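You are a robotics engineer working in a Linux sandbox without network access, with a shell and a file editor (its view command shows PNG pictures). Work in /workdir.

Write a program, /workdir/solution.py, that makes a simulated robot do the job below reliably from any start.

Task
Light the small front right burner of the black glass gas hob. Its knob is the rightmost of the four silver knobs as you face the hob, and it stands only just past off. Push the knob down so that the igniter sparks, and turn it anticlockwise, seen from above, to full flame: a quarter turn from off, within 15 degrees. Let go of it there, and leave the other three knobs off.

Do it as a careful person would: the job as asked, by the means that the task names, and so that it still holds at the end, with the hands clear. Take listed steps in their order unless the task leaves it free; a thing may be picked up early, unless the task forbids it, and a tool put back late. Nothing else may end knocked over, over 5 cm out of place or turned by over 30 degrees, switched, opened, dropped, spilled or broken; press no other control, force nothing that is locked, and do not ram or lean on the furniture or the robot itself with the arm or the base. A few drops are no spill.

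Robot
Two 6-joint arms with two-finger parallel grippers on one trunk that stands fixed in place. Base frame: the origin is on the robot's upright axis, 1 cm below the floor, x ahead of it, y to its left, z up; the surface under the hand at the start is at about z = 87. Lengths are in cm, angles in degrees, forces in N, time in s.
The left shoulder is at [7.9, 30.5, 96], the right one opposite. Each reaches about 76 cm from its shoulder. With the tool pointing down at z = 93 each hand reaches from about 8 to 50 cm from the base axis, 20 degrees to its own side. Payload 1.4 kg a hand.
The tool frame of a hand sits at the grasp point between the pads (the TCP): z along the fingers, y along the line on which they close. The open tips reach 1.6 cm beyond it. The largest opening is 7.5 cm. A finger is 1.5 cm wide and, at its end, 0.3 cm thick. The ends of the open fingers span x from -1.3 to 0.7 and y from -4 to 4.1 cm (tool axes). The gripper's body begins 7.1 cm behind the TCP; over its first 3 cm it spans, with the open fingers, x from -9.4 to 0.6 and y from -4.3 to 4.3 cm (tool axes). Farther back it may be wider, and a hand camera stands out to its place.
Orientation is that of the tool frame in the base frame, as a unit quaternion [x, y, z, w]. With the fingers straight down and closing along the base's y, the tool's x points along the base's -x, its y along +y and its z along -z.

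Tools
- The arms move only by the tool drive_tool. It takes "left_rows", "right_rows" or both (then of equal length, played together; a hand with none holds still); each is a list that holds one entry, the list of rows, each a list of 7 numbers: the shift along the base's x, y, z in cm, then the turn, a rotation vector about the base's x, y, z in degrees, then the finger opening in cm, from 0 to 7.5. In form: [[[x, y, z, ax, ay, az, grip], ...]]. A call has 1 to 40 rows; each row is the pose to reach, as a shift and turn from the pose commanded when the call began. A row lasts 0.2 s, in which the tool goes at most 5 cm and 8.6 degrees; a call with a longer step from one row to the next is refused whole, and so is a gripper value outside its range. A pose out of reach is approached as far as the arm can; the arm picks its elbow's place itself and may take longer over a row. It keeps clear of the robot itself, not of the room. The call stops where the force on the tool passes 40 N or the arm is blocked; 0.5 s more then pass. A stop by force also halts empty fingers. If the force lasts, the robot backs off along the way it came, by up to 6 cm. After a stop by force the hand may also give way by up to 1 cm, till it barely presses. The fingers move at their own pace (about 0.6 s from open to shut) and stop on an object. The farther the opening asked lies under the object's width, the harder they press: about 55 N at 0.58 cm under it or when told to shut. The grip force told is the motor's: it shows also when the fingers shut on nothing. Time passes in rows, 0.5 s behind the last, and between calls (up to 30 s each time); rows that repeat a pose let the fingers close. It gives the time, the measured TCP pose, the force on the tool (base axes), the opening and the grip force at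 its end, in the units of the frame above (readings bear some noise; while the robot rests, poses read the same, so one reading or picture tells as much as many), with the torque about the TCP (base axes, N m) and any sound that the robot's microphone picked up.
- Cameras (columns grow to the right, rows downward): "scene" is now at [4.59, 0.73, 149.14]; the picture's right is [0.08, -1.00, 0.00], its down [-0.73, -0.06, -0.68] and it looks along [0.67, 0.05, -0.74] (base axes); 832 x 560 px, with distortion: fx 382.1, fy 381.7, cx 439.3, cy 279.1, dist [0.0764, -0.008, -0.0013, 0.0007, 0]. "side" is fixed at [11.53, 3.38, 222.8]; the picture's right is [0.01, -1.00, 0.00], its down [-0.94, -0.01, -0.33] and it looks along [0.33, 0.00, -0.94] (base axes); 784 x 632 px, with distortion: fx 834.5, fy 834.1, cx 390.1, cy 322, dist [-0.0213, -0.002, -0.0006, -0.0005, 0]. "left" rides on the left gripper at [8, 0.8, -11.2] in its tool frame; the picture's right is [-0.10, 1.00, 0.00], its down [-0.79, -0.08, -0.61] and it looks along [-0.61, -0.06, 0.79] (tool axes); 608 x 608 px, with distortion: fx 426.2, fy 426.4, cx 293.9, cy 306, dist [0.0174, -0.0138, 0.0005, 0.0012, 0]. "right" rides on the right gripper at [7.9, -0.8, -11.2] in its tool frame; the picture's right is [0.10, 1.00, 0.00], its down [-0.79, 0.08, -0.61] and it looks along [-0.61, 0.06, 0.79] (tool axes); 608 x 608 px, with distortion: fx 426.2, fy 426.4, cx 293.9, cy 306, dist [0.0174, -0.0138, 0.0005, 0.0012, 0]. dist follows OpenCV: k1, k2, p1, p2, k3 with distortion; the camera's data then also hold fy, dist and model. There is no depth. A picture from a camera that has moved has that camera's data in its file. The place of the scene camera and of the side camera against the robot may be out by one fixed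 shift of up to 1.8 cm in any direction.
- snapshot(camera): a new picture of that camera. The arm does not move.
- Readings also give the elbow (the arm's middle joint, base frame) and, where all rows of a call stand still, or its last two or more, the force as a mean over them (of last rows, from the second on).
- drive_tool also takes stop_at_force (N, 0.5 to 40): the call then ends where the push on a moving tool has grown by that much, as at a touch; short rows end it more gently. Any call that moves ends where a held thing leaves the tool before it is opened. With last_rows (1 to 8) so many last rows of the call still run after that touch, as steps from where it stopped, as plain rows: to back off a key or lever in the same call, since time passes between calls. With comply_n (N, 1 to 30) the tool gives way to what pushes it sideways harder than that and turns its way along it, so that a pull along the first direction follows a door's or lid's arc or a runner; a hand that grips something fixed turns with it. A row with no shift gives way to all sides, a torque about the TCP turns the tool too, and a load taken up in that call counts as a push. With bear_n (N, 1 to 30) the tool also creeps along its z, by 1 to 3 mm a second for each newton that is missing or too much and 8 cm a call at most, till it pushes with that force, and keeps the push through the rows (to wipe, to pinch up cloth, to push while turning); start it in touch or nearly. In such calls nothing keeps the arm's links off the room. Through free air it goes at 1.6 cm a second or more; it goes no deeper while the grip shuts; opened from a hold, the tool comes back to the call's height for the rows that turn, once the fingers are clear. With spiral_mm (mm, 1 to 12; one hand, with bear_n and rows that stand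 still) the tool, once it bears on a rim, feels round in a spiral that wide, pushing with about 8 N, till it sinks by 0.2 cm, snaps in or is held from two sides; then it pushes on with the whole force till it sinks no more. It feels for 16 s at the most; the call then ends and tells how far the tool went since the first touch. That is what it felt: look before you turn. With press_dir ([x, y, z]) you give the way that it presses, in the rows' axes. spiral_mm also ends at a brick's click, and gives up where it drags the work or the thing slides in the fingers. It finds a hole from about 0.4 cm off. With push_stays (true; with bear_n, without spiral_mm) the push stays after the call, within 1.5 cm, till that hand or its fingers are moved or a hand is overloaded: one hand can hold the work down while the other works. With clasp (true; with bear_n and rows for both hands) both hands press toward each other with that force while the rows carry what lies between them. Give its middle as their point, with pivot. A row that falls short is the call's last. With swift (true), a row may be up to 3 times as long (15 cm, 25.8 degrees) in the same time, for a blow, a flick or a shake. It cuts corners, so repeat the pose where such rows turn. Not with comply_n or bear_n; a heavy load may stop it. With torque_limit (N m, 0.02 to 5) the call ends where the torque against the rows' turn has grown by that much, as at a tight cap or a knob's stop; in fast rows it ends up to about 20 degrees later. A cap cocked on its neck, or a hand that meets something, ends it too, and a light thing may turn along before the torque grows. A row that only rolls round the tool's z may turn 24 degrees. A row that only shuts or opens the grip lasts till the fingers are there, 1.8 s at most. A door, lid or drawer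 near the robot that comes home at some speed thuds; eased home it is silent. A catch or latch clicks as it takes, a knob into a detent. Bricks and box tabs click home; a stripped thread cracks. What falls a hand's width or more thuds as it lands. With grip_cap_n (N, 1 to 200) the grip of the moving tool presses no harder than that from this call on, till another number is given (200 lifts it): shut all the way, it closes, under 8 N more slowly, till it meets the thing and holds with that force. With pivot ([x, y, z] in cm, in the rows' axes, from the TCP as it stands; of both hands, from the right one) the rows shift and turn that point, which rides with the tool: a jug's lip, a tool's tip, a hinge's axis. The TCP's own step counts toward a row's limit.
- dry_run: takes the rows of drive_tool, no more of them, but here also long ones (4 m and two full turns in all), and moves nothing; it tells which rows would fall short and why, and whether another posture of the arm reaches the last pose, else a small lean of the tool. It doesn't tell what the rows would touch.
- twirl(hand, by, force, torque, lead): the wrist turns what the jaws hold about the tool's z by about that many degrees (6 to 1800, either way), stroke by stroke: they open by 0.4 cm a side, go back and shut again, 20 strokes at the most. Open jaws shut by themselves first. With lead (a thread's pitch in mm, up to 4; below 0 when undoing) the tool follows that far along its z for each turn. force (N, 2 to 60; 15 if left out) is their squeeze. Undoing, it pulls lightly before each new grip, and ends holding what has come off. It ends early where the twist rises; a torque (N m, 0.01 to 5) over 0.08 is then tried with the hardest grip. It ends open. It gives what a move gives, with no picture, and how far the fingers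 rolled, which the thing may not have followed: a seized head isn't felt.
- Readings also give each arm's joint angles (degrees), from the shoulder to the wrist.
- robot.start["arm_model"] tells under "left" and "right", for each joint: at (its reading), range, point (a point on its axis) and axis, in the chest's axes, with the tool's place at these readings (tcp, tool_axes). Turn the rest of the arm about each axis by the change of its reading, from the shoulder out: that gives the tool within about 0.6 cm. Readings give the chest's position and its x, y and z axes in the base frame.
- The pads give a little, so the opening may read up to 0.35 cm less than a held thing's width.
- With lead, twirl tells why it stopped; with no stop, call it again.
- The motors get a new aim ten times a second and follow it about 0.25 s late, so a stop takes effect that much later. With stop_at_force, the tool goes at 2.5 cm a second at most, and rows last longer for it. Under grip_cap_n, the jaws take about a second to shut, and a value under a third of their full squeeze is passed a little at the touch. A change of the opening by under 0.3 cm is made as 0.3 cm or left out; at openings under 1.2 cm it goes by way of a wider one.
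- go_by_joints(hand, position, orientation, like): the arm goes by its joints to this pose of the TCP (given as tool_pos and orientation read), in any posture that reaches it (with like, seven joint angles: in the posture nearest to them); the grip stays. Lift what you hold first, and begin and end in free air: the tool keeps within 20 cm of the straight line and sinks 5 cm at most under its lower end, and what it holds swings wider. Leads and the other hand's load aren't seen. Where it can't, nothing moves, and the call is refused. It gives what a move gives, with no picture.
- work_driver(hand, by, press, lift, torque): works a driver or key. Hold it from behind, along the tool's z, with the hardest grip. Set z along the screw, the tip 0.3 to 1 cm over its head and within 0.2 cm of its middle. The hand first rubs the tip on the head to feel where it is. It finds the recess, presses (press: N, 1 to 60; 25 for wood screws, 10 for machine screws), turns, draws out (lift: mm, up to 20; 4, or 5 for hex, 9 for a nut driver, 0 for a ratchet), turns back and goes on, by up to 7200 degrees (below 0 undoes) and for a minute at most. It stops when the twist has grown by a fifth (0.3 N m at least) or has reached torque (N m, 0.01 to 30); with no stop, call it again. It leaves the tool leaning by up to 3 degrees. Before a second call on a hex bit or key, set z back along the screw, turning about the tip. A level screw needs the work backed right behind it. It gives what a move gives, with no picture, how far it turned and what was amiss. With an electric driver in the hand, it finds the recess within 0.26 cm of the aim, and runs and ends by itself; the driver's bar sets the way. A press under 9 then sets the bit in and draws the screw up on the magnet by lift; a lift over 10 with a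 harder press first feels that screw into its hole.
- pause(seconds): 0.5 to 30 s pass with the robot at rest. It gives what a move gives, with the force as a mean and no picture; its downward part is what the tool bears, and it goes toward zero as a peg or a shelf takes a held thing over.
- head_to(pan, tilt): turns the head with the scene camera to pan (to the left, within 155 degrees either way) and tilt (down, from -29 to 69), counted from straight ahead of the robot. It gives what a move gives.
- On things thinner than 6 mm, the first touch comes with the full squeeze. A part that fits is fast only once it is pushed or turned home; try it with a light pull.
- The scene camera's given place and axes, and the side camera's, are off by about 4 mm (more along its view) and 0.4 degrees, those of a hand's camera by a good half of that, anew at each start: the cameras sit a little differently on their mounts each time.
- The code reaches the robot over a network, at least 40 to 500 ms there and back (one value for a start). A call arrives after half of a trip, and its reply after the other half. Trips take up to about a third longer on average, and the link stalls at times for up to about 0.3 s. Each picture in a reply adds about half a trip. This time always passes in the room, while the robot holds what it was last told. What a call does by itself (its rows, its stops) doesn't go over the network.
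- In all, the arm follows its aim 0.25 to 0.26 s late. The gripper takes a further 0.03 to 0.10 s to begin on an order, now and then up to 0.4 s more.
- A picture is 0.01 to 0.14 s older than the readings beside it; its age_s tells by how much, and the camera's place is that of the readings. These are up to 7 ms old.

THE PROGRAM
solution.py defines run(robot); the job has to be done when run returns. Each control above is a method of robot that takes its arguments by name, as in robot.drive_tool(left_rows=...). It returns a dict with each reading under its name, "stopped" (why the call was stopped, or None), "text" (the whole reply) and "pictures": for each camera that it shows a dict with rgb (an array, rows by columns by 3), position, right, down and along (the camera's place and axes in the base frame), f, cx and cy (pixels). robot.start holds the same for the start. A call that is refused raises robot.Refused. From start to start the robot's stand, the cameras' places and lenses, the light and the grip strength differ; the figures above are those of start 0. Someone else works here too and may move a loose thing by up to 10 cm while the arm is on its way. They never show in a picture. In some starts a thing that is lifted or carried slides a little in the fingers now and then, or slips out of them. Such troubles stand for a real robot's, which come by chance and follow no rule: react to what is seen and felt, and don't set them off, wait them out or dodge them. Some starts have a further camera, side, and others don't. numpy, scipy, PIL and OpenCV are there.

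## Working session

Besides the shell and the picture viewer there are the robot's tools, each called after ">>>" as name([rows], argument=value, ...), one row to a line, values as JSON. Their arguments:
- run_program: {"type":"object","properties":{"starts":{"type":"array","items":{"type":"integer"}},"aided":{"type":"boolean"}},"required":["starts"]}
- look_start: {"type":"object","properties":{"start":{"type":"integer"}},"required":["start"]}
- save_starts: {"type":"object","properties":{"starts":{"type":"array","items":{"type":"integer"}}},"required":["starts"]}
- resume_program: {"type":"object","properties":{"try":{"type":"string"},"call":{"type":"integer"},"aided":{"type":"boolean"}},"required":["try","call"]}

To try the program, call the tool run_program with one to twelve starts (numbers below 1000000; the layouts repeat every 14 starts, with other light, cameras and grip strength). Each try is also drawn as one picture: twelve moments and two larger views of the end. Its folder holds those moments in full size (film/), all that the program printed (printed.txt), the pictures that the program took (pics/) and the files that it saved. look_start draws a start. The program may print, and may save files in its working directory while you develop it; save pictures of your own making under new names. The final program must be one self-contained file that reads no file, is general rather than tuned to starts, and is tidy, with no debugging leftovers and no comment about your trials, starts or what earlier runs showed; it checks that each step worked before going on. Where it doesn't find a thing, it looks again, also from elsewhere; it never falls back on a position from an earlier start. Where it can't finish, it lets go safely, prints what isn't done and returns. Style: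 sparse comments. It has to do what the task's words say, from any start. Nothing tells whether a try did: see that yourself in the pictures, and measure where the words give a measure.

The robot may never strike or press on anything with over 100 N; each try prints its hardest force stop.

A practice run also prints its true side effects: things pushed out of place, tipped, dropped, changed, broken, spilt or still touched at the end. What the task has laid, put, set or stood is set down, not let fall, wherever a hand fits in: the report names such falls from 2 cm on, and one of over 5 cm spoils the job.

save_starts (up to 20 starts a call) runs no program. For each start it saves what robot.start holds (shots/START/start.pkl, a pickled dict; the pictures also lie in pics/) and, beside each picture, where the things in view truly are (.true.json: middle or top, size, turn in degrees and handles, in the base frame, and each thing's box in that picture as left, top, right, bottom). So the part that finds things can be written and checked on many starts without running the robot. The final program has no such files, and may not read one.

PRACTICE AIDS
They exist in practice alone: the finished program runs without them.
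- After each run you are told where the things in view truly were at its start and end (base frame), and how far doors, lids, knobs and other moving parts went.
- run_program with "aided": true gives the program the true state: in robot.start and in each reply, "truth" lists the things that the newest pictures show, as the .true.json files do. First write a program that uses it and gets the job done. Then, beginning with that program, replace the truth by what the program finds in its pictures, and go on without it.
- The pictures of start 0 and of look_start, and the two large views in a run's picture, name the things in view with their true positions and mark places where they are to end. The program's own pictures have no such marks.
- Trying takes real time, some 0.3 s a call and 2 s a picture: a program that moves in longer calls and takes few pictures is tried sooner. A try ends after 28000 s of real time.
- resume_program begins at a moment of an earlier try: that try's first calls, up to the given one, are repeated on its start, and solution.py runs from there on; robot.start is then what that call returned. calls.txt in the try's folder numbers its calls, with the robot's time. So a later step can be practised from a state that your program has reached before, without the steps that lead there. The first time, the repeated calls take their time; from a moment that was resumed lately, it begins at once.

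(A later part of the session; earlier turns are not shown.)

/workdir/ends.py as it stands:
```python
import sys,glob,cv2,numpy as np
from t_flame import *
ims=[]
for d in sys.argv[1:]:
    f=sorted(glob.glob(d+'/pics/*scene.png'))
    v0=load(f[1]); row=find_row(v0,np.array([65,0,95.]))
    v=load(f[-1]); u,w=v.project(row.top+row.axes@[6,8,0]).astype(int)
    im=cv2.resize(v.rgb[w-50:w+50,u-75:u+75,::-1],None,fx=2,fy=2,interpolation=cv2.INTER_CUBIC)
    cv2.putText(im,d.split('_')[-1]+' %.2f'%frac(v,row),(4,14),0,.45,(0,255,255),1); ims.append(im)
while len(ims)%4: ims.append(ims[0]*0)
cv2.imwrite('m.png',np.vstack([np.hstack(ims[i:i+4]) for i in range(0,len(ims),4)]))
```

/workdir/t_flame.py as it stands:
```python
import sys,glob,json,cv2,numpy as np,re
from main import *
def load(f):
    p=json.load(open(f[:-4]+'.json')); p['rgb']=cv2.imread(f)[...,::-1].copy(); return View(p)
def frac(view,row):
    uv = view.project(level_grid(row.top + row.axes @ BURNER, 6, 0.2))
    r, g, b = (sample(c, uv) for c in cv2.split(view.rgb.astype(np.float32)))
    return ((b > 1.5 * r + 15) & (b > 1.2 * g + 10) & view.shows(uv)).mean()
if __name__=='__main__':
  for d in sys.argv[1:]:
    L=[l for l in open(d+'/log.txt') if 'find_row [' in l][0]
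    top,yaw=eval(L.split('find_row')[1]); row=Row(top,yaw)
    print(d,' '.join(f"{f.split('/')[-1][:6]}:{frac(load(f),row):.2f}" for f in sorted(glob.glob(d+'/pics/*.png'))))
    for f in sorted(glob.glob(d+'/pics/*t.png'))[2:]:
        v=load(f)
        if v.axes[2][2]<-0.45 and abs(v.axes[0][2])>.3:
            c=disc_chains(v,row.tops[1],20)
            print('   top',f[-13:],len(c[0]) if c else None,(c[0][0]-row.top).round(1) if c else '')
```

>>> run_program(starts=[280,281,282,283,284,285,286,287,288,289,290,291])

```text
start 280: the program ran to its end; ended at 146 s after 71 calls; force stops 0; side effects: none; picture: runs/018_start280/film.png
truly, at the start (base frame, cm): small burner knob middle [69.7, 4.6, 94.9], turned to 12.0 degrees (shut 0.0, open 180.0); measuring jug middle [42.0, -55.9, 94.2], turned -88.0 degrees; left middle cupboard door middle [34.4, 34.2, 49.7], turned to 0.0 degrees (shut 0.0, open 108.0); left right cupboard door middle [36.3, -35.1, 49.7], turned to 0.0 degrees (shut 0.0, open 108.0); battery drawer middle [69.2, 40.3, 88.6], slid to 0.0 (shut 0.0, open 8.2); wok burner knob top middle [69.2, 22.9, 93.6], slid to -0.0 (shut 0.0, open 0.3); wok burner knob middle [69.2, 22.9, 94.9], turned to 0.0 degrees (shut 0.0, open 180.0)
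truly, at the end (base frame, cm): small burner knob middle [69.7, 4.6, 94.9], turned to 89.9 degrees (shut 0.0, open 180.0); small burner knob top middle [69.7, 4.6, 93.6], slid to -0.0 (shut 0.0, open 0.3); back right burner knob middle [69.6, 10.7, 94.9], turned to 0.0 degrees (shut 0.0, open 180.0); back right burner knob top middle [69.6, 10.7, 93.6], slid to -0.0 (shut 0.0, open 0.3); back left burner knob middle [69.4, 16.8, 94.9], turned to 0.0 degrees (shut 0.0, open 180.0); back left burner knob top middle [69.4, 16.8, 93.6], slid to -0.0 (shut 0.0, open 0.3); battery drawer middle [69.2, 40.3, 88.6], slid to 0.0 (shut 0.0, open 8.2); trivet middle [77.1, -40.5, 87.8], turned -88.0 degrees; wok burner knob middle [69.2, 22.9, 94.9], turned to 0.0 degrees (shut 0.0, open 180.0); wok burner knob top middle [69.2, 22.9, 93.6], slid to -0.0 (shut 0.0, open 0.3); small burner cap middle [82.1, 11.7, 95.4], turned -88.0 degrees; measuring jug middle [42.0, -55.9, 94.2], turned -88.0 degrees; pan support middle [82.1, 11.7, 95.4], turned -90.0 degrees; small burner crown middle [82.1, 11.7, 94.6], turned -88.0 degrees
truly, parts that move: small burner knob turns from 0 (shut) to 180 (open) degrees: 12 at the start, 11.8 to 89.9 on the way, 89.9 at the end; left middle cupboard door turns from 0 (shut) to 108 (open) degrees: 0 at the start, 0 to 0 on the way, 0 at the end; left right cupboard door turns from 0 (shut) to 108 (open) degrees: 0 at the start, 0 to 0 on the way, 0 at the end; battery drawer slides from 0 (shut) to 82 (open) mm: 0 at the start, 0 to 0 on the way, 0 at the end; wok burner knob top slides from 0 (shut) to 3 (open) mm: -0 at the start, -0 to -0 on the way, -0 at the end; wok burner knob turns from 0 (shut) to 180 (open) degrees: 0 at the start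, 0 to 0 on the way, 0 at the end; back left burner knob turns from 0 (shut) to 180 (open) degrees: 0 at the start, 0 to 0 on the way, 0 at the end; back left burner knob top slides from 0 (shut) to 3 (open) mm: -0 at the start, -0 to -0 on the way, -0 at the end
The burner is lit and its knob stands at 88 degrees.

start 281: the program ran to its end; ended at 190 s after 100 calls; force stops 0; side effects: none; picture: runs/018_start281/film.png
truly, at the start (base frame, cm): small burner knob middle [72.4, 6.6, 94.8], turned to 12.0 degrees (shut 0.0, open 180.0); measuring jug middle [47.6, -55.1, 94.1], turned -86.0 degrees; left middle cupboard door middle [35.7, 34.5, 49.6], turned to 0.0 degrees (shut 0.0, open 108.0); left right cupboard door middle [40.9, -34.7, 49.6], turned to 0.0 degrees (shut 0.0, open 108.0); wok burner knob top middle [71.0, 24.8, 93.5], slid to -0.0 (shut 0.0, open 0.3); wok burner knob middle [71.0, 24.8, 94.8], turned to 0.0 degrees (shut 0.0, open 180.0); battery drawer middle [70.1, 42.3, 88.5], slid to 0.0 (shut 0.0, open 8.2); back left burner knob top middle [71.5, 18.8, 93.5], slid to -0.0 (shut 0.0, open 0.3); back left burner knob middle [71.5, 18.8, 94.8], turned to 0.0 degrees (shut 0.0, open 180.0); back right burner knob top middle [71.9, 12.7, 93.5], slid to -0.0 (shut 0.0, open 0.3); back right burner knob middle [71.9, 12.7, 94.8], turned to 0.0 degrees (shut 0.0, open 180.0)
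truly, at the end (base frame, cm): small burner knob middle [72.4, 6.6, 94.8], turned to 90.0 degrees (shut 0.0, open 180.0); wok burner knob middle [71.0, 24.8, 94.8], turned to 0.0 degrees (shut 0.0, open 180.0); back left burner knob middle [71.5, 18.8, 94.8], turned to 0.0 degrees (shut 0.0, open 180.0); wok burner knob top middle [71.0, 24.8, 93.5], slid to -0.0 (shut 0.0, open 0.3); back left burner knob top middle [71.5, 18.8, 93.5], slid to -0.0 (shut 0.0, open 0.3); back right burner knob middle [71.9, 12.7, 94.8], turned to 0.0 degrees (shut 0.0, open 180.0); back right burner knob top middle [71.9, 12.7, 93.5], slid to -0.0 (shut 0.0, open 0.3); small burner knob top middle [72.4, 6.6, 93.5], slid to -0.0 (shut 0.0, open 0.3); measuring jug middle [47.6, -55.1, 94.1], turned -86.0 degrees; battery drawer middle [70.1, 42.3, 88.5], slid to 0.0 (shut 0.0, open 8.2); small burner cap middle [84.5, 14.3, 95.1], turned -86.0 degrees; pan support middle [84.5, 14.3, 95.3], turned -87.0 degrees; small burner crown middle [84.5, 14.3, 94.4], turned -86.0 degrees; wok burner cap middle [78.8, 41.7, 96.3], turned -86.0 degrees; ring-shaped outer burner cap middle [78.8, 41.7, 95.8], turned -86.0 degrees; wok burner crown middle [78.8, 41.7, 95.3], turned -86.0 degrees
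truly, parts that move: small burner knob turns from 0 (shut) to 180 (open) degrees: 12 at the start, 12 to 90 on the way, 90 at the end; left middle cupboard door turns from 0 (shut) to 108 (open) degrees: 0 at the start, 0 to 0 on the way, 0 at the end; left right cupboard door turns from 0 (shut) to 108 (open) degrees: 0 at the start, 0 to 0 on the way, 0 at the end; wok burner knob top slides from 0 (shut) to 3 (open) mm: -0 at the start, -0 to -0 on the way, -0 at the end; wok burner knob turns from 0 (shut) to 180 (open) degrees: 0 at the start, 0 to 0 on the way, 0 at the end; battery drawer slides from 0 (shut) to 82 (open) mm: 0 at the start, 0 to 0 on the way, 0 at the end; back left burner knob top slides from 0 (shut) to 3 (open) mm: -0 at the start, -0 to -0 on the way, -0 at the end; back left burner knob turns from 0 (shut) to 180 (open) degrees: 0 at the start, 0 to 0 on the way, 0 at the end
The burner is lit and its knob stands at 88 degrees.

start 282: the program ran to its end; ended at 145 s after 74 calls; force stops 0; side effects: none; picture: runs/018_start282/film.png
truly, at the start (base frame, cm): small burner knob middle [71.0, -0.5, 94.5], turned to 12.0 degrees (shut 0.0, open 180.0); battery drawer middle [67.3, 35.1, 88.3], slid to 0.0 (shut 0.0, open 8.2); wok burner knob top middle [68.9, 17.7, 93.3], slid to -0.0 (shut 0.0, open 0.3); wok burner knob middle [68.9, 17.7, 94.5], turned to 0.0 degrees (shut 0.0, open 180.0); back left burner knob top middle [69.6, 11.6, 93.3], slid to -0.0 (shut 0.0, open 0.3); back left burner knob middle [69.6, 11.6, 94.5], turned to 0.0 degrees (shut 0.0, open 180.0); battery middle [65.8, 55.1, 89.7], turned -93.0 degrees; large pan support middle [76.0, 34.8, 95.2], turned -84.0 degrees;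 wok burner crown middle [76.0, 34.8, 95.1], turned -83.0 degrees; ring-shaped outer burner cap middle [76.0, 34.8, 95.6], turned -83.0 degrees; wok burner cap middle [76.0, 34.8, 96.1], turned -83.0 degrees; battery middle [63.8, 59.4, 89.7], turned -68.0 degrees; back right burner knob top middle [70.3, 5.6, 93.3], slid to -0.0 (shut 0.0, open 0.3); back right burner knob middle [70.3, 5.6, 94.5], turned to 0.0 degrees (shut 0.0, open 180.0); left middle cupboard door middle [33.3, 25.9, 49.4], turned to 0.0 degrees (shut 0.0, open 108.0); left right cupboard door middle [41.1, -43.0, 49.4], turned to 0.0 degrees (shut 0.0, open 108.0)
truly, at the end (base frame, cm): small burner knob middle [71.0, -0.5, 94.5], turned to 89.9 degrees (shut 0.0, open 180.0); battery drawer middle [67.3, 35.1, 88.3], slid to 0.0 (shut 0.0, open 8.2); small burner knob top middle [71.0, -0.5, 93.3], slid to -0.0 (shut 0.0, open 0.3); wok burner knob middle [68.9, 17.7, 94.5], turned to 0.0 degrees (shut 0.0, open 180.0); wok burner knob top middle [68.9, 17.7, 93.3], slid to -0.0 (shut 0.0, open 0.3); back right burner knob middle [70.3, 5.6, 94.5], turned to 0.0 degrees (shut 0.0, open 180.0); back right burner knob top middle [70.3, 5.6, 93.3], slid to -0.0 (shut 0.0, open 0.3); back left burner knob middle [69.6, 11.6, 94.5], turned to 0.0 degrees (shut 0.0, open 180.0); back left burner knob top middle [69.6, 11.6, 93.3], slid to -0.0 (shut 0.0, open 0.3); wok burner cap middle [76.0, 34.8, 96.1], turned -83.0 degrees; ring-shaped outer burner cap middle [76.0, 34.8, 95.6], turned -83.0 degrees; wok burner crown middle [76.0, 34.8, 95.1], turned -83.0 degrees; large pan support middle [76.0, 34.8, 95.2], turned -84.0 degrees; battery middle [65.8, 55.1, 89.7], turned -93.0 degrees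; battery middle [63.8, 59.4, 89.7], turned -68.0 degrees; small burner cap middle [82.7, 7.7, 95.0], turned -83.0 degrees
truly, parts that move: small burner knob turns from 0 (shut) to 180 (open) degrees: 12 at the start, 11.8 to 89.9 on the way, 89.9 at the end; battery drawer slides from 0 (shut) to 82 (open) mm: 0 at the start, 0 to 0 on the way, 0 at the end; wok burner knob top slides from 0 (shut) to 3 (open) mm: -0 at the start, -0 to -0 on the way, -0 at the end; wok burner knob turns from 0 (shut) to 180 (open) degrees: 0 at the start, 0 to 0 on the way, 0 at the end; back left burner knob top slides from 0 (shut) to 3 (open) mm: -0 at the start, -0 to -0 on the way, -0 at the end; back left burner knob turns from 0 (shut) to 180 (open) degrees: 0 at the start, 0 to 0 on the way, 0 at the end; back right burner knob top slides from 0 (shut) to 3 (open) mm: -0 at the start, -0 to -0 on the way, -0 at the end; back right burner knob turns from 0 (shut) to 180 (open) degrees: 0 at the start, 0 to 0 on the way, 0 at the end
The burner is lit and its knob stands at 88 degrees.

start 283: the program ran to its end; ended at 145 s after 73 calls; force stops 0; side effects: none; picture: runs/018_start283/film.png
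truly, at the start (base frame, cm): small burner knob middle [74.8, -2.0, 94.9], turned to 12.0 degrees (shut 0.0, open 180.0); left middle cupboard door middle [36.9, 24.1, 49.7], turned to 0.0 degrees (shut 0.0, open 108.0); battery drawer middle [70.9, 33.5, 88.6], slid to 0.0 (shut 0.0, open 8.2); measuring jug middle [52.9, -64.8, 94.2], turned -83.0 degrees; left right cupboard door middle [45.3, -44.7, 49.7], turned to 0.0 degrees (shut 0.0, open 108.0); wok burner knob top middle [72.6, 16.2, 93.6], slid to -0.0 (shut 0.0, open 0.3); wok burner knob middle [72.6, 16.2, 94.9], turned to 0.0 degrees (shut 0.0, open 180.0); right middle cupboard door middle [41.1, -10.1, 49.7], turned to 0.0 degrees (shut 0.0, open 108.0)
truly, at the end (base frame, cm): small burner knob middle [74.8, -2.0, 94.9], turned to 90.2 degrees (shut 0.0, open 180.0); small burner knob top middle [74.8, -2.0, 93.6], slid to -0.0 (shut 0.0, open 0.3); back right burner knob middle [74.1, 4.1, 94.9], turned to 0.0 degrees (shut 0.0, open 180.0); back right burner knob top middle [74.1, 4.1, 93.6], slid to -0.0 (shut 0.0, open 0.3); back left burner knob middle [73.4, 10.1, 94.9], turned to 0.0 degrees (shut 0.0, open 180.0); back left burner knob top middle [73.4, 10.1, 93.6], slid to -0.0 (shut 0.0, open 0.3); battery drawer middle [70.9, 33.5, 88.6], slid to 0.0 (shut 0.0, open 8.2); wok burner knob middle [72.6, 16.2, 94.9], turned to 0.0 degrees (shut 0.0, open 180.0); wok burner knob top middle [72.6, 16.2, 93.6], slid to -0.0 (shut 0.0, open 0.3); small burner cap middle [86.5, 6.3, 95.3], turned -83.0 degrees; pan support middle [86.5, 6.3, 95.4], turned -84.0 degrees; small burner crown middle [86.5, 6.3, 94.6], turned -83.0 degrees
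truly, parts that move: small burner knob turns from 0 (shut) to 180 (open) degrees: 12 at the start, 11.9 to 90.2 on the way, 90.2 at the end; left middle cupboard door turns from 0 (shut) to 108 (open) degrees: 0 at the start, 0 to 0 on the way, 0 at the end; battery drawer slides from 0 (shut) to 82 (open) mm: 0 at the start, 0 to 0 on the way, 0 at the end; left right cupboard door turns from 0 (shut) to 108 (open) degrees: 0 at the start, 0 to 0 on the way, 0 at the end; wok burner knob top slides from 0 (shut) to 3 (open) mm: -0 at the start, -0 to -0 on the way, -0 at the end; wok burner knob turns from 0 (shut) to 180 (open) degrees: 0 at the start, 0 to 0 on the way, 0 at the end; right middle cupboard door turns from 0 (shut) to 108 (open) degrees: 0 at the start, 0 to 0 on the way, 0 at the end; small burner knob top slides from 0 (shut) to 3 (open) mm: -0 at the start, -0 to 3 on the way, -0 at the end
The burner is lit and its knob stands at 89 degrees.

start 284: the program ran to its end; ended at 173 s after 74 calls; force stops 0; side effects: none; picture: runs/018_start284/film.png
truly, at the start (base frame, cm): small burner knob middle [70.6, 4.9, 93.3], turned to 12.0 degrees (shut 0.0, open 180.0); measuring jug middle [42.3, -55.4, 92.6], turned -89.0 degrees; wok burner knob top middle [70.2, 23.2, 92.0], slid to -0.0 (shut 0.0, open 0.3); wok burner knob middle [70.2, 23.2, 93.3], turned to 0.0 degrees (shut 0.0, open 180.0); battery drawer middle [70.3, 40.6, 87.0], slid to 0.0 (shut 0.0, open 8.2); back left burner knob top middle [70.4, 17.1, 92.0], slid to -0.0 (shut 0.0, open 0.3); back left burner knob middle [70.4, 17.1, 93.3], turned to 0.0 degrees (shut 0.0, open 180.0); back right burner knob top middle [70.5, 11.0, 92.0], slid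 to -0.0 (shut 0.0, open 0.3); back right burner knob middle [70.5, 11.0, 93.3], turned to 0.0 degrees (shut 0.0, open 180.0); trivet middle [77.6, -40.2, 86.3], turned -89.0 degrees; small burner knob top middle [70.6, 4.9, 92.0], slid to -0.0 (shut 0.0, open 0.3); large pan support middle [78.9, 39.6, 94.0], turned -90.0 degrees; wok burner crown middle [78.9, 39.6, 93.8], turned -89.0 degrees; ring-shaped outer burner cap middle [78.9, 39.6, 94.3], turned -89.0 degrees; left right cupboard door middle [36.8, -34.6, 48.1], turned to 0.0 degrees (shut 0.0, open 108.0); wok burner cap middle [78.9, 39.6, 94.8], turned -89.0 degrees
truly, at the end (base frame, cm): small burner knob middle [70.6, 4.9, 93.3], turned to 89.8 degrees (shut 0.0, open 180.0); small burner knob top middle [70.6, 4.9, 92.0], slid to -0.0 (shut 0.0, open 0.3); wok burner knob middle [70.2, 23.2, 93.3], turned to 0.0 degrees (shut 0.0, open 180.0); wok burner knob top middle [70.2, 23.2, 92.0], slid to -0.0 (shut 0.0, open 0.3); back left burner knob middle [70.3, 17.1, 93.3], turned to 0.0 degrees (shut 0.0, open 180.0); back left burner knob top middle [70.3, 17.1, 92.0], slid to -0.0 (shut 0.0, open 0.3); battery drawer middle [70.3, 40.6, 87.0], slid to 0.0 (shut 0.0, open 8.2); back right burner knob middle [70.5, 11.0, 93.3], turned to 0.0 degrees (shut 0.0, open 180.0); back right burner knob top middle [70.5, 11.0, 92.0], slid to -0.0 (shut 0.0, open 0.3); trivet middle [77.6, -40.2, 86.3], turned -89.0 degrees; wok burner cap middle [78.9, 39.6, 94.8], turned -89.0 degrees; ring-shaped outer burner cap middle [78.9, 39.6, 94.3], turned -89.0 degrees; wok burner crown middle [78.9, 39.6, 93.8], turned -89.0 degrees; large pan support middle [78.9, 39.6, 94.0], turned -90.0 degrees; measuring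 jug middle [42.3, -55.4, 92.6], turned -89.0 degrees; small burner cap middle [83.1, 11.9, 93.7], turned -89.0 degrees
truly, parts that move: small burner knob turns from 0 (shut) to 180 (open) degrees: 12 at the start, 12 to 89.8 on the way, 89.8 at the end; wok burner knob top slides from 0 (shut) to 3 (open) mm: -0 at the start, -0 to -0 on the way, -0 at the end; wok burner knob turns from 0 (shut) to 180 (open) degrees: 0 at the start, 0 to 0 on the way, 0 at the end; battery drawer slides from 0 (shut) to 82 (open) mm: 0 at the start, 0 to 0 on the way, 0 at the end; back left burner knob top slides from 0 (shut) to 3 (open) mm: -0 at the start, -0 to -0 on the way, -0 at the end; back left burner knob turns from 0 (shut) to 180 (open) degrees: 0 at the start, 0 to 0 on the way, 0 at the end; back right burner knob top slides from 0 (shut) to 3 (open) mm: -0 at the start, -0 to -0 on the way, -0 at the end; back right burner knob turns from 0 (shut) to 180 (open) degrees: 0 at the start, 0 to 0 on the way, 0 at the end
The burner is lit and its knob stands at 88 degrees.

start 285: the program ran to its end; ended at 193 s after 102 calls; force stops 0; side effects: none; picture: runs/018_start285/film.png
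truly, at the start (base frame, cm): small burner knob middle [71.9, 5.7, 93.4], turned to 12.0 degrees (shut 0.0, open 180.0); measuring jug middle [45.6, -55.4, 92.8], turned -87.0 degrees; wok burner knob top middle [71.0, 24.0, 92.1], slid to -0.0 (shut 0.0, open 0.3); wok burner knob middle [71.0, 24.0, 93.4], turned to 0.0 degrees (shut 0.0, open 180.0); battery drawer middle [70.4, 41.4, 87.1], slid to 0.0 (shut 0.0, open 8.2); back left burner knob top middle [71.3, 17.9, 92.1], slid to -0.0 (shut 0.0, open 0.3); back left burner knob middle [71.3, 17.9, 93.4], turned to 0.0 degrees (shut 0.0, open 180.0); back right burner knob top middle [71.6, 11.8, 92.1], slid to -0.0 (shut 0.0, open 0.3); back right burner knob middle [71.6, 11.8, 93.4], turned to 0.0 degrees (shut 0.0, open 180.0); left right cupboard door middle [39.4, -34.8, 48.2], turned to 0.0 degrees (shut 0.0, open 108.0); small burner knob top middle [71.9, 5.7, 92.1], slid to -0.0 (shut 0.0, open 0.3); left middle cupboard door middle [35.9, 34.4, 48.2], turned to 0.0 degrees (shut 0.0, open 108.0); large pan support middle [79.1, 40.6, 94.1], turned -88.0 degrees; wok burner crown middle [79.1, 40.6, 93.9], turned -87.0 degrees; ring-shaped outer burner cap middle [79.1, 40.6, 94.5], turned -87.0 degrees; wok burner cap middle [79.1, 40.6, 95.0], turned -87.0 degrees
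truly, at the end (base frame, cm): small burner knob middle [71.9, 5.7, 93.4], turned to 90.0 degrees (shut 0.0, open 180.0); wok burner knob middle [71.0, 24.0, 93.4], turned to 0.0 degrees (shut 0.0, open 180.0); back left burner knob middle [71.3, 17.9, 93.4], turned to 0.0 degrees (shut 0.0, open 180.0); wok burner knob top middle [71.0, 24.0, 92.1], slid to -0.0 (shut 0.0, open 0.3); back left burner knob top middle [71.3, 17.9, 92.1], slid to -0.0 (shut 0.0, open 0.3); back right burner knob middle [71.6, 11.8, 93.4], turned to 0.0 degrees (shut 0.0, open 180.0); back right burner knob top middle [71.6, 11.8, 92.1], slid to -0.0 (shut 0.0, open 0.3); measuring jug middle [45.6, -55.4, 92.8], turned -87.0 degrees; small burner knob top middle [71.9, 5.7, 92.1], slid to -0.0 (shut 0.0, open 0.3); battery drawer middle [70.4, 41.4, 87.1], slid to 0.0 (shut 0.0, open 8.2); small burner cap middle [84.1, 13.1, 93.9], turned -87.0 degrees; pan support middle [84.1, 13.1, 93.9], turned -88.0 degrees; small burner crown middle [84.1, 13.1, 93.2], turned -87.0 degrees; large pan support middle [79.1, 40.6, 94.1], turned -88.0 degrees; trivet middle [80.3, -39.2, 86.4], turned -87.0 degrees; gas hob middle [92.6, 25.1, 89.4], turned -87.0 degrees
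truly, parts that move: small burner knob turns from 0 (shut) to 180 (open) degrees: 12 at the start, 12 to 90 on the way, 90 at the end; wok burner knob top slides from 0 (shut) to 3 (open) mm: -0 at the start, -0 to -0 on the way, -0 at the end; wok burner knob turns from 0 (shut) to 180 (open) degrees: 0 at the start, 0 to 0 on the way, 0 at the end; battery drawer slides from 0 (shut) to 82 (open) mm: 0 at the start, 0 to 0 on the way, 0 at the end; back left burner knob top slides from 0 (shut) to 3 (open) mm: -0 at the start, -0 to -0 on the way, -0 at the end; back left burner knob turns from 0 (shut) to 180 (open) degrees: 0 at the start, 0 to 0 on the way, 0 at the end; back right burner knob top slides from 0 (shut) to 3 (open) mm: -0 at the start, -0 to -0 on the way, -0 at the end; back right burner knob turns from 0 (shut) to 180 (open) degrees: 0 at the start, 0 to 0 on the way, 0 at the end
The burner is lit and its knob stands at 88 degrees.

start 286: the program ran to its end; ended at 134 s after 73 calls; force stops 0; side effects: none; picture: runs/018_start286/film.png
truly, at the start (base frame, cm): small burner knob middle [72.6, -1.3, 93.7], turned to 12.0 degrees (shut 0.0, open 180.0); battery drawer middle [76.7, 34.2, 87.4], slid to 0.0 (shut 0.0, open 8.2); wok burner knob top middle [74.5, 16.9, 92.4], slid to -0.0 (shut 0.0, open 0.3); wok burner knob middle [74.5, 16.9, 93.7], turned to 0.0 degrees (shut 0.0, open 180.0); trivet middle [74.0, -46.9, 86.6], turned -96.0 degrees; back left burner knob top middle [73.9, 10.8, 92.4], slid to -0.0 (shut 0.0, open 0.3); back left burner knob middle [73.9, 10.8, 93.7], turned to 0.0 degrees (shut 0.0, open 180.0); left middle cupboard door middle [41.5, 32.6, 48.5], turned to 0.0 degrees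 (shut 0.0, open 108.0); left right cupboard door middle [34.3, -36.3, 48.5], turned to 0.0 degrees (shut 0.0, open 108.0); back right burner knob top middle [73.3, 4.8, 92.4], slid to -0.0 (shut 0.0, open 0.3); back right burner knob middle [73.3, 4.8, 93.7], turned to 0.0 degrees (shut 0.0, open 180.0); small burner knob top middle [72.6, -1.3, 92.4], slid to -0.0 (shut 0.0, open 0.3)
truly, at the end (base frame, cm): small burner knob middle [72.6, -1.3, 93.7], turned to 89.8 degrees (shut 0.0, open 180.0); small burner knob top middle [72.6, -1.3, 92.4], slid to -0.0 (shut 0.0, open 0.3); back right burner knob middle [73.3, 4.8, 93.7], turned to 0.0 degrees (shut 0.0, open 180.0); back right burner knob top middle [73.3, 4.8, 92.4], slid to -0.0 (shut 0.0, open 0.3); wok burner knob middle [74.6, 16.9, 93.7], turned to 0.0 degrees (shut 0.0, open 180.0); wok burner knob top middle [74.6, 16.9, 92.4], slid to -0.0 (shut 0.0, open 0.3); battery drawer middle [76.7, 34.2, 87.4], slid to 0.0 (shut 0.0, open 8.2); back left burner knob middle [73.9, 10.8, 93.7], turned to 0.0 degrees (shut 0.0, open 180.0); back left burner knob top middle [73.9, 10.8, 92.4], slid to -0.0 (shut 0.0, open 0.3); trivet middle [74.0, -46.9, 86.6], turned -96.0 degrees; small burner cap middle [85.9, 4.1, 94.1], turned -96.0 degrees; pan support middle [85.9, 4.1, 94.2], turned -97.0 degrees; small burner crown middle [85.9, 4.1, 93.4], turned -96.0 degrees; measuring jug middle [37.2, -57.6, 93.1], turned -96.0 degrees
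truly, parts that move: small burner knob turns from 0 (shut) to 180 (open) degrees: 12 at the start, 11.9 to 89.8 on the way, 89.8 at the end; battery drawer slides from 0 (shut) to 82 (open) mm: 0 at the start, 0 to 0 on the way, 0 at the end; wok burner knob top slides from 0 (shut) to 3 (open) mm: -0 at the start, -0 to -0 on the way, -0 at the end; wok burner knob turns from 0 (shut) to 180 (open) degrees: 0 at the start, 0 to 0 on the way, 0 at the end; back left burner knob top slides from 0 (shut) to 3 (open) mm: -0 at the start, -0 to -0 on the way, -0 at the end; back left burner knob turns from 0 (shut) to 180 (open) degrees: 0 at the start, 0 to 0 on the way, 0 at the end; left middle cupboard door turns from 0 (shut) to 108 (open) degrees: 0 at the start, 0 to 0 on the way, 0 at the end; left right cupboard door turns from 0 (shut) to 108 (open) degrees: 0 at the start, 0 to 0 on the way, 0 at the end
The burner is lit and its knob stands at 88 degrees.

start 287: the program ran to its end; ended at 139 s after 75 calls; force stops 0; side effects: none; picture: runs/018_start287/film.png
truly, at the start (base frame, cm): small burner knob middle [69.8, -1.3, 94.7], turned to 12.0 degrees (shut 0.0, open 180.0); measuring jug middle [38.3, -59.9, 94.0], turned -92.0 degrees; egg middle [36.7, -84.1, 89.6], turned 155.0 degrees; wok burner knob middle [70.4, 17.0, 94.7], turned to 0.0 degrees (shut 0.0, open 180.0); cereal bowl middle [38.5, -83.9, 90.2], turned -92.0 degrees; wooden spoon middle [51.9, -72.4, 87.6], turned -90.0 degrees; wok burner knob top middle [70.4, 17.0, 93.4], slid to -0.0 (shut 0.0, open 0.3); battery drawer middle [71.4, 34.4, 88.4], slid to 0.0 (shut 0.0, open 8.2); egg middle [40.8, -84.5, 89.6], turned 104.0 degrees; back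 left burner knob middle [70.2, 10.9, 94.7], turned to 0.0 degrees (shut 0.0, open 180.0)
truly, at the end (base frame, cm): small burner knob middle [69.8, -1.3, 94.7], turned to 90.3 degrees (shut 0.0, open 180.0); small burner knob top middle [69.8, -1.3, 93.4], slid to -0.0 (shut 0.0, open 0.3); back right burner knob middle [70.0, 4.8, 94.7], turned to 0.0 degrees (shut 0.0, open 180.0); back right burner knob top middle [70.0, 4.8, 93.4], slid to -0.0 (shut 0.0, open 0.3); back left burner knob middle [70.2, 10.9, 94.7], turned to 0.0 degrees (shut 0.0, open 180.0); back left burner knob top middle [70.2, 10.9, 93.4], slid to -0.0 (shut 0.0, open 0.3); small burner cap middle [82.6, 5.1, 95.0], turned -92.0 degrees; pan support middle [82.6, 5.1, 95.2], turned -93.0 degrees; small burner crown middle [82.6, 5.1, 94.4], turned -92.0 degrees; wok burner knob middle [70.4, 17.0, 94.7], turned to 0.0 degrees (shut 0.0, open 180.0); trivet middle [74.3, -46.7, 87.7], turned -92.0 degrees; wok burner knob top middle [70.4, 17.0, 93.4], slid to -0.0 (shut 0.0, open 0.3); battery drawer middle [71.4, 34.4, 88.4], slid to 0.0 (shut 0.0, open 8.2)
truly, parts that move: small burner knob turns from 0 (shut) to 180 (open) degrees: 12 at the start, 11.9 to 90.3 on the way, 90.3 at the end; wok burner knob turns from 0 (shut) to 180 (open) degrees: 0 at the start, 0 to 0 on the way, 0 at the end; wok burner knob top slides from 0 (shut) to 3 (open) mm: -0 at the start, -0 to -0 on the way, -0 at the end; battery drawer slides from 0 (shut) to 82 (open) mm: 0 at the start, 0 to 0 on the way, 0 at the end; back left burner knob turns from 0 (shut) to 180 (open) degrees: 0 at the start, 0 to 0 on the way, 0 at the end; small burner knob top slides from 0 (shut) to 3 (open) mm: -0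 at the start, -0 to 3 on the way, -0 at the end; back right burner knob turns from 0 (shut) to 180 (open) degrees: 0 at the start, 0 to 0 on the way, 0 at the end; back right burner knob top slides from 0 (shut) to 3 (open) mm: -0 at the start, -0 to -0 on the way, -0 at the end
The burner is lit and its knob stands at 89 degrees.

start 288: the program ran to its end; ended at 138 s after 76 calls; force stops 0; side effects: none; picture: runs/018_start288/film.png
truly, at the start (base frame, cm): small burner knob middle [71.0, -4.0, 93.8], turned to 12.0 degrees (shut 0.0, open 180.0); measuring jug middle [37.4, -61.4, 93.2], turned -94.0 degrees; battery drawer middle [74.0, 31.6, 87.5], slid to 0.0 (shut 0.0, open 8.2); wok burner knob top middle [72.4, 14.3, 92.5], slid to -0.0 (shut 0.0, open 0.3); wok burner knob middle [72.4, 14.3, 93.8], turned to 0.0 degrees (shut 0.0, open 180.0); trivet middle [73.9, -49.5, 86.8], turned -94.0 degrees; back left burner knob top middle [71.9, 8.2, 92.5], slid to -0.0 (shut 0.0, open 0.3); back left burner knob middle [71.9, 8.2, 93.8], turned to 0.0 degrees (shut 0.0, open 180.0); left middle cupboard door middle [38.9, 28.9, 48.6], turned to 0.0 degrees (shut 0.0, open 108.0); small burner knob top middle [71.0, -4.0, 92.5], slid to -0.0 (shut 0.0, open 0.3); left right cupboard door middle [33.8, -40.2, 48.6], turned to 0.0 degrees (shut 0.0, open 108.0); battery middle [76.2, 51.6, 89.0], turned -104.0 degrees; back right burner knob top middle [71.5, 2.1, 92.5], slid to -0.0 (shut 0.0, open 0.3); back right burner knob middle [71.5, 2.1, 93.8], turned to 0.0 degrees (shut 0.0, open 180.0); large pan support middle [82.5, 29.8, 94.5], turned -95.0 degrees; wok burner crown middle [82.5, 29.8, 94.3], turned -94.0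 degrees
truly, at the end (base frame, cm): small burner knob middle [71.0, -4.0, 93.8], turned to 90.1 degrees (shut 0.0, open 180.0); small burner knob top middle [71.0, -4.0, 92.5], slid to -0.0 (shut 0.0, open 0.3); back right burner knob middle [71.5, 2.1, 93.8], turned to 0.0 degrees (shut 0.0, open 180.0); back right burner knob top middle [71.5, 2.1, 92.5], slid to -0.0 (shut 0.0, open 0.3); back left burner knob middle [71.9, 8.2, 93.8], turned to 0.0 degrees (shut 0.0, open 180.0); battery drawer middle [74.0, 31.6, 87.5], slid to 0.0 (shut 0.0, open 8.2); back left burner knob top middle [71.9, 8.2, 92.5], slid to -0.0 (shut 0.0, open 0.3); wok burner knob middle [72.4, 14.3, 93.8], turned to 0.0 degrees (shut 0.0, open 180.0); wok burner knob top middle [72.4, 14.3, 92.5], slid to -0.0 (shut 0.0, open 0.3); small burner cap middle [84.1, 1.9, 94.2], turned -94.0 degrees; pan support middle [84.1, 1.9, 94.3], turned -95.0 degrees; small burner crown middle [84.1, 1.9, 93.6], turned -94.0 degrees; trivet middle [73.9, -49.5, 86.8], turned -94.0 degrees; wok burner cap middle [82.5, 29.8, 95.4], turned -94.0 degrees; ring-shaped outer burner cap middle [82.5, 29.8, 94.9], turned -94.0 degrees; wok burner crown middle [82.5, 29.8, 94.3], turned -94.0 degrees
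truly, parts that move: small burner knob turns from 0 (shut) to 180 (open) degrees: 12 at the start, 11.9 to 90.1 on the way, 90.1 at the end; battery drawer slides from 0 (shut) to 82 (open) mm: 0 at the start, 0 to 0 on the way, 0 at the end; wok burner knob top slides from 0 (shut) to 3 (open) mm: -0 at the start, -0 to -0 on the way, -0 at the end; wok burner knob turns from 0 (shut) to 180 (open) degrees: 0 at the start, 0 to 0 on the way, 0 at the end; back left burner knob top slides from 0 (shut) to 3 (open) mm: -0 at the start, -0 to -0 on the way, -0 at the end; back left burner knob turns from 0 (shut) to 180 (open) degrees: 0 at the start, 0 to 0 on the way, 0 at the end; left middle cupboard door turns from 0 (shut) to 108 (open) degrees: 0 at the start, 0 to 0 on the way, 0 at the end; small burner knob top slides from 0 (shut) to 3 (open) mm: -0 at the start, -0 to 3 on the way, -0 at the end
The burner is lit and its knob stands at 89 degrees.

start 289: the program ran to its end; ended at 157 s after 78 calls; force stops 0; side effects: none; picture: runs/018_start289/film.png
truly, at the start (base frame, cm): small burner knob middle [68.8, -0.2, 94.1], turned to 12.0 degrees (shut 0.0, open 180.0); measuring jug middle [40.0, -60.2, 93.5], turned -89.0 degrees; battery drawer middle [68.8, 35.5, 87.8], slid to 0.0 (shut 0.0, open 8.2); wok burner knob top middle [68.6, 18.1, 92.8], slid to -0.0 (shut 0.0, open 0.3); wok burner knob middle [68.6, 18.1, 94.1], turned to 0.0 degrees (shut 0.0, open 180.0); back left burner knob top middle [68.7, 12.0, 92.8], slid to -0.0 (shut 0.0, open 0.3); back left burner knob middle [68.7, 12.0, 94.1], turned to 0.0 degrees (shut 0.0, open 180.0); back right burner knob top middle [68.7, 5.9, 92.8], slid to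 -0.0 (shut 0.0, open 0.3); back right burner knob middle [68.7, 5.9, 94.1], turned to 0.0 degrees (shut 0.0, open 180.0); large pan support middle [77.4, 34.4, 94.8], turned -90.0 degrees; wok burner crown middle [77.4, 34.4, 94.6], turned -89.0 degrees; trivet middle [75.4, -45.4, 87.2], turned -89.0 degrees; ring-shaped outer burner cap middle [77.4, 34.4, 95.2], turned -89.0 degrees; wok burner cap middle [77.4, 34.4, 95.7], turned -89.0 degrees; battery middle [69.4, 55.6, 89.3], turned -99.0 degrees; left right cupboard door middle [34.7, -39.4, 48.9], turned to 0.0 degrees (shut 0.0, open 108.0)
truly, at the end (base frame, cm): small burner knob middle [68.8, -0.2, 94.1], turned to 89.6 degrees (shut 0.0, open 180.0); small burner knob top middle [68.8, -0.2, 92.8], slid to -0.0 (shut 0.0, open 0.3); back right burner knob middle [68.7, 5.9, 94.1], turned to 0.0 degrees (shut 0.0, open 180.0); back right burner knob top middle [68.7, 5.9, 92.8], slid to -0.0 (shut 0.0, open 0.3); battery drawer middle [68.8, 35.5, 87.8], slid to 0.0 (shut 0.0, open 8.2); wok burner knob middle [68.6, 18.1, 94.1], turned to 0.0 degrees (shut 0.0, open 180.0); wok burner knob top middle [68.6, 18.1, 92.8], slid to -0.0 (shut 0.0, open 0.3); back left burner knob middle [68.7, 12.0, 94.1], turned to 0.0 degrees (shut 0.0, open 180.0); back left burner knob top middle [68.7, 12.0, 92.8], slid to -0.0 (shut 0.0, open 0.3); wok burner cap middle [77.4, 34.4, 95.7], turned -89.0 degrees; ring-shaped outer burner cap middle [77.4, 34.4, 95.2], turned -89.0 degrees; wok burner crown middle [77.4, 34.4, 94.6], turned -89.0 degrees; large pan support middle [77.4, 34.4, 94.8], turned -90.0 degrees; small burner cap middle [81.3, 6.7, 94.6], turned -89.0 degrees; pan support middle [81.3,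 6.7, 94.6], turned -91.0 degrees; small burner crown middle [81.3, 6.7, 93.9], turned -89.0 degrees
truly, parts that move: small burner knob turns from 0 (shut) to 180 (open) degrees: 12 at the start, 11.8 to 89.6 on the way, 89.6 at the end; battery drawer slides from 0 (shut) to 82 (open) mm: 0 at the start, 0 to 0 on the way, 0 at the end; wok burner knob top slides from 0 (shut) to 3 (open) mm: -0 at the start, -0 to -0 on the way, -0 at the end; wok burner knob turns from 0 (shut) to 180 (open) degrees: 0 at the start, 0 to 0 on the way, 0 at the end; back left burner knob top slides from 0 (shut) to 3 (open) mm: -0 at the start, -0 to -0 on the way, -0 at the end; back left burner knob turns from 0 (shut) to 180 (open) degrees: 0 at the start, 0 to 0 on the way, 0 at the end; back right burner knob top slides from 0 (shut) to 3 (open) mm: -0 at the start, -0 to -0 on the way, -0 at the end; back right burner knob turns from 0 (shut) to 180 (open) degrees: 0 at the start, 0 to 0 on the way, 0 at the end
The burner is lit and its knob stands at 88 degrees.

start 290: the program ran to its end; ended at 140 s after 79 calls; force stops 0; side effects: none; picture: runs/018_start290/film.png
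truly, at the start (base frame, cm): small burner knob middle [71.1, -5.1, 92.9], turned to 12.0 degrees (shut 0.0, open 180.0); measuring jug middle [38.6, -63.2, 92.3], turned -93.0 degrees; battery drawer middle [73.4, 30.5, 86.7], slid to 0.0 (shut 0.0, open 8.2); wok burner knob top middle [72.1, 13.1, 91.6], slid to -0.0 (shut 0.0, open 0.3); wok burner knob middle [72.1, 13.1, 92.9], turned to 0.0 degrees (shut 0.0, open 180.0); back left burner knob top middle [71.8, 7.1, 91.6], slid to -0.0 (shut 0.0, open 0.3); back left burner knob middle [71.8, 7.1, 92.9], turned to 0.0 degrees (shut 0.0, open 180.0); small burner knob top middle [71.1, -5.1, 91.6], slid to -0.0 (shut 0.0, open 0.3); trivet middle [74.8, -50.6, 86.0], turned -93.0 degrees; left middle cupboard door middle [38.3, 27.2, 47.8], turned to 0.0 degrees (shut 0.0, open 108.0); battery middle [75.3, 50.5, 88.1], turned -103.0 degrees; large pan support middle [82.0, 28.9, 93.6], turned -94.0 degrees; wok burner crown middle [82.0, 28.9, 93.5], turned -93.0 degrees; ring-shaped outer burner cap middle [82.0, 28.9, 94.0], turned -93.0 degrees; left right cupboard door middle [34.6, -42.0, 47.8], turned to 0.0 degrees (shut 0.0, open 108.0); wok burner cap middle [82.0, 28.9, 94.5], turned -93.0 degrees
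truly, at the end (base frame, cm): small burner knob middle [71.1, -5.1, 92.9], turned to 89.7 degrees (shut 0.0, open 180.0); small burner knob top middle [71.1, -5.1, 91.6], slid to -0.0 (shut 0.0, open 0.3); back right burner knob middle [71.5, 1.0, 92.9], turned to 0.0 degrees (shut 0.0, open 180.0); back right burner knob top middle [71.5, 1.0, 91.6], slid to -0.0 (shut 0.0, open 0.3); back left burner knob middle [71.8, 7.1, 92.9], turned to 0.0 degrees (shut 0.0, open 180.0); battery drawer middle [73.4, 30.5, 86.7], slid to 0.0 (shut 0.0, open 8.2); back left burner knob top middle [71.8, 7.1, 91.6], slid to -0.0 (shut 0.0, open 0.3); wok burner knob middle [72.1, 13.1, 92.9], turned to 0.0 degrees (shut 0.0, open 180.0); wok burner knob top middle [72.1, 13.1, 91.6], slid to -0.0 (shut 0.0, open 0.3); small burner cap middle [84.1, 1.0, 93.4], turned -93.0 degrees; pan support middle [84.1, 1.0, 93.4], turned -94.0 degrees; small burner crown middle [84.1, 1.0, 92.7], turned -93.0 degrees; battery middle [75.3, 50.5, 88.1], turned -103.0 degrees; wok burner cap middle [82.0, 28.9, 94.5], turned -93.0 degrees; ring-shaped outer burner cap middle [82.0, 28.9, 94.0], turned -93.0 degrees; wok burner crown middle [82.0, 28.9, 93.5], turned -93.0 degrees
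truly, parts that move: small burner knob turns from 0 (shut) to 180 (open) degrees: 12 at the start, 12 to 89.7 on the way, 89.7 at the end; battery drawer slides from 0 (shut) to 82 (open) mm: 0 at the start, 0 to 0 on the way, 0 at the end; wok burner knob top slides from 0 (shut) to 3 (open) mm: -0 at the start, -0 to -0 on the way, -0 at the end; wok burner knob turns from 0 (shut) to 180 (open) degrees: 0 at the start, 0 to 0 on the way, 0 at the end; back left burner knob top slides from 0 (shut) to 3 (open) mm: -0 at the start, -0 to -0 on the way, -0 at the end; back left burner knob turns from 0 (shut) to 180 (open) degrees: 0 at the start, 0 to 0 on the way, 0 at the end; small burner knob top slides from 0 (shut) to 3 (open) mm: -0 at the start, -0 to 3 on the way, -0 at the end; left middle cupboard door turns from 0 (shut) to 108 (open) degrees: 0 at the start, 0 to 0 on the way, 0 at the end
The burner is lit and its knob stands at 88 degrees.

start 291: the program ran to its end; ended at 179 s after 80 calls; force stops 0; side effects: none; picture: runs/018_start291/film.png
truly, at the start (base frame, cm): small burner knob middle [71.2, -5.1, 93.3], turned to 12.0 degrees (shut 0.0, open 180.0); battery drawer middle [74.2, 30.5, 87.0], slid to 0.0 (shut 0.0, open 8.2); wok burner knob top middle [72.5, 13.1, 92.0], slid to -0.0 (shut 0.0, open 0.3); wok burner knob middle [72.5, 13.1, 93.3], turned to 0.0 degrees (shut 0.0, open 180.0); trivet middle [73.9, -50.6, 86.3], turned -94.0 degrees; back left burner knob top middle [72.1, 7.1, 92.0], slid to -0.0 (shut 0.0, open 0.3); back left burner knob middle [72.1, 7.1, 93.3], turned to 0.0 degrees (shut 0.0, open 180.0); small burner knob top middle [71.2, -5.1, 92.0], slid to -0.0 (shut 0.0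, open 0.3); left middle cupboard door middle [39.0, 27.9, 48.1], turned to 0.0 degrees (shut 0.0, open 108.0); battery middle [76.4, 50.5, 88.5], turned -104.0 degrees; left right cupboard door middle [33.9, -41.2, 48.1], turned to 0.0 degrees (shut 0.0, open 108.0); large pan support middle [82.7, 28.7, 94.0], turned -95.0 degrees; wok burner crown middle [82.7, 28.7, 93.8], turned -94.0 degrees; back right burner knob top middle [71.6, 1.0, 92.0], slid to -0.0 (shut 0.0, open 0.3); ring-shaped outer burner cap middle [82.7, 28.7, 94.4], turned -94.0 degrees; battery middle [75.3, 55.1, 88.5], turned -79.0 degrees
truly, at the end (base frame, cm): small burner knob middle [71.2, -5.1, 93.3], turned to 90.2 degrees (shut 0.0, open 180.0); small burner knob top middle [71.2, -5.1, 92.0], slid to -0.0 (shut 0.0, open 0.3); back right burner knob middle [71.6, 1.0, 93.3], turned to 0.0 degrees (shut 0.0, open 180.0); back right burner knob top middle [71.6, 1.0, 92.0], slid to -0.0 (shut 0.0, open 0.3); back left burner knob middle [72.1, 7.1, 93.3], turned to 0.0 degrees (shut 0.0, open 180.0); back left burner knob top middle [72.1, 7.1, 92.0], slid to -0.0 (shut 0.0, open 0.3); battery drawer middle [74.2, 30.5, 87.0], slid to 0.0 (shut 0.0, open 8.2); wok burner knob middle [72.5, 13.1, 93.3], turned to 0.0 degrees (shut 0.0, open 180.0); wok burner knob top middle [72.5, 13.1, 92.0], slid to -0.0 (shut 0.0, open 0.3); small burner cap middle [84.2, 0.7, 93.8], turned -94.0 degrees; pan support middle [84.2, 0.7, 93.8], turned -95.0 degrees; small burner crown middle [84.2, 0.7, 93.1], turned -94.0 degrees; trivet middle [73.9, -50.6, 86.3], turned -94.0 degrees; battery middle [76.4, 50.5, 88.5], turned -104.0 degrees; wok burner cap middle [82.7, 28.7, 94.9], turned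 -94.0 degrees; ring-shaped outer burner cap middle [82.7, 28.7, 94.4], turned -94.0 degrees
truly, parts that move: small burner knob turns from 0 (shut) to 180 (open) degrees: 12 at the start, 12 to 90.2 on the way, 90.2 at the end; battery drawer slides from 0 (shut) to 82 (open) mm: 0 at the start, 0 to 0 on the way, 0 at the end; wok burner knob top slides from 0 (shut) to 3 (open) mm: -0 at the start, -0 to -0 on the way, -0 at the end; wok burner knob turns from 0 (shut) to 180 (open) degrees: 0 at the start, 0 to 0 on the way, 0 at the end; back left burner knob top slides from 0 (shut) to 3 (open) mm: -0 at the start, -0 to -0 on the way, -0 at the end; back left burner knob turns from 0 (shut) to 180 (open) degrees: 0 at the start, 0 to 0 on the way, 0 at the end; small burner knob top slides from 0 (shut) to 3 (open) mm: -0 at the start, -0 to 3 on the way, -0 at the end; left middle cupboard door turns from 0 (shut) to 108 (open) degrees: 0 at the start, 0 to 0 on the way, 0 at the end
The burner is lit and its knob stands at 89 degrees.
```

```bash
cd /workdir && python3 ends.py runs/018* && cat runs/018_start281/calls.txt | cut -c1-170 | sed -n 1,110p
```

```text
1 1.7 s drive_tool
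2 3.4 s drive_tool
3 4.8 s head_to
4 6.0 s pause
5 6.2 s snapshot
6 9.6 s drive_tool
7 14.9 s drive_tool
8 15.2 s snapshot
9 20.2 s drive_tool
10 23.1 s drive_tool
11 24.3 s pause
12 24.5 s snapshot
13 27.1 s drive_tool
14 28.4 s pause
15 28.6 s snapshot
16 30.7 s drive_tool
17 32.0 s pause
18 32.2 s snapshot
19 35.3 s drive_tool
20 36.8 s drive_tool
21 38.4 s drive_tool
22 40.1 s drive_tool
23 42.5 s drive_tool
24 45.0 s drive_tool
25 48.9 s drive_tool
26 51.9 s drive_tool
27 53.6 s drive_tool
28 55.5 s drive_tool
29 57.7 s drive_tool
30 59.5 s drive_tool
31 60.7 s pause
32 60.9 s snapshot
33 63.5 s drive_tool
34 64.7 s pause
35 65.0 s snapshot
36 67.0 s drive_tool
37 68.3 s pause
38 68.5 s snapshot
39 70.4 s drive_tool
40 72.5 s drive_tool
41 74.2 s drive_tool
42 76.0 s drive_tool
43 78.3 s drive_tool
44 79.9 s drive_tool
45 82.6 s drive_tool
46 86.6 s drive_tool
47 89.7 s drive_tool
48 91.4 s drive_tool
49 93.3 s drive_tool
50 95.5 s drive_tool
51 97.3 s drive_tool
52 98.5 s pause
53 98.7 s snapshot
54 101.4 s drive_tool
55 102.6 s pause
56 102.8 s snapshot
57 105.0 s drive_tool
58 106.2 s pause
59 106.4 s snapshot
60 108.3 s drive_tool
61 109.5 s drive_tool
62 111.9 s drive_tool
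63 113.5 s drive_tool
64 115.2 s drive_tool
65 117.6 s drive_tool
66 119.1 s drive_tool
67 121.8 s drive_tool
68 125.8 s drive_tool
69 128.9 s drive_tool
70 130.6 s drive_tool
71 132.7 s drive_tool
72 134.8 s drive_tool
73 136.4 s drive_tool
74 137.6 s pause
75 137.9 s snapshot
76 140.6 s drive_tool
77 141.8 s pause
78 142.1 s snapshot
79 144.2 s drive_tool
80 145.4 s pause
81 145.6 s snapshot
82 147.4 s drive_tool
83 149.8 s drive_tool
84 151.3 s drive_tool
85 152.9 s drive_tool
86 154.6 s drive_tool
87 156.9 s drive_tool
88 158.5 s drive_tool
89 160.0 s drive_tool
90 162.7 s drive_tool
91 166.7 s drive_tool
92 170.2 s drive_tool
93 172.2 s drive_tool
94 174.1 s drive_tool
95 176.2 s drive_tool
96 178.5 s drive_tool
97 183.9 s drive_tool
98 184.1 s snapshot
99 189.4 s drive_tool
100 189.7 s snapshot
```

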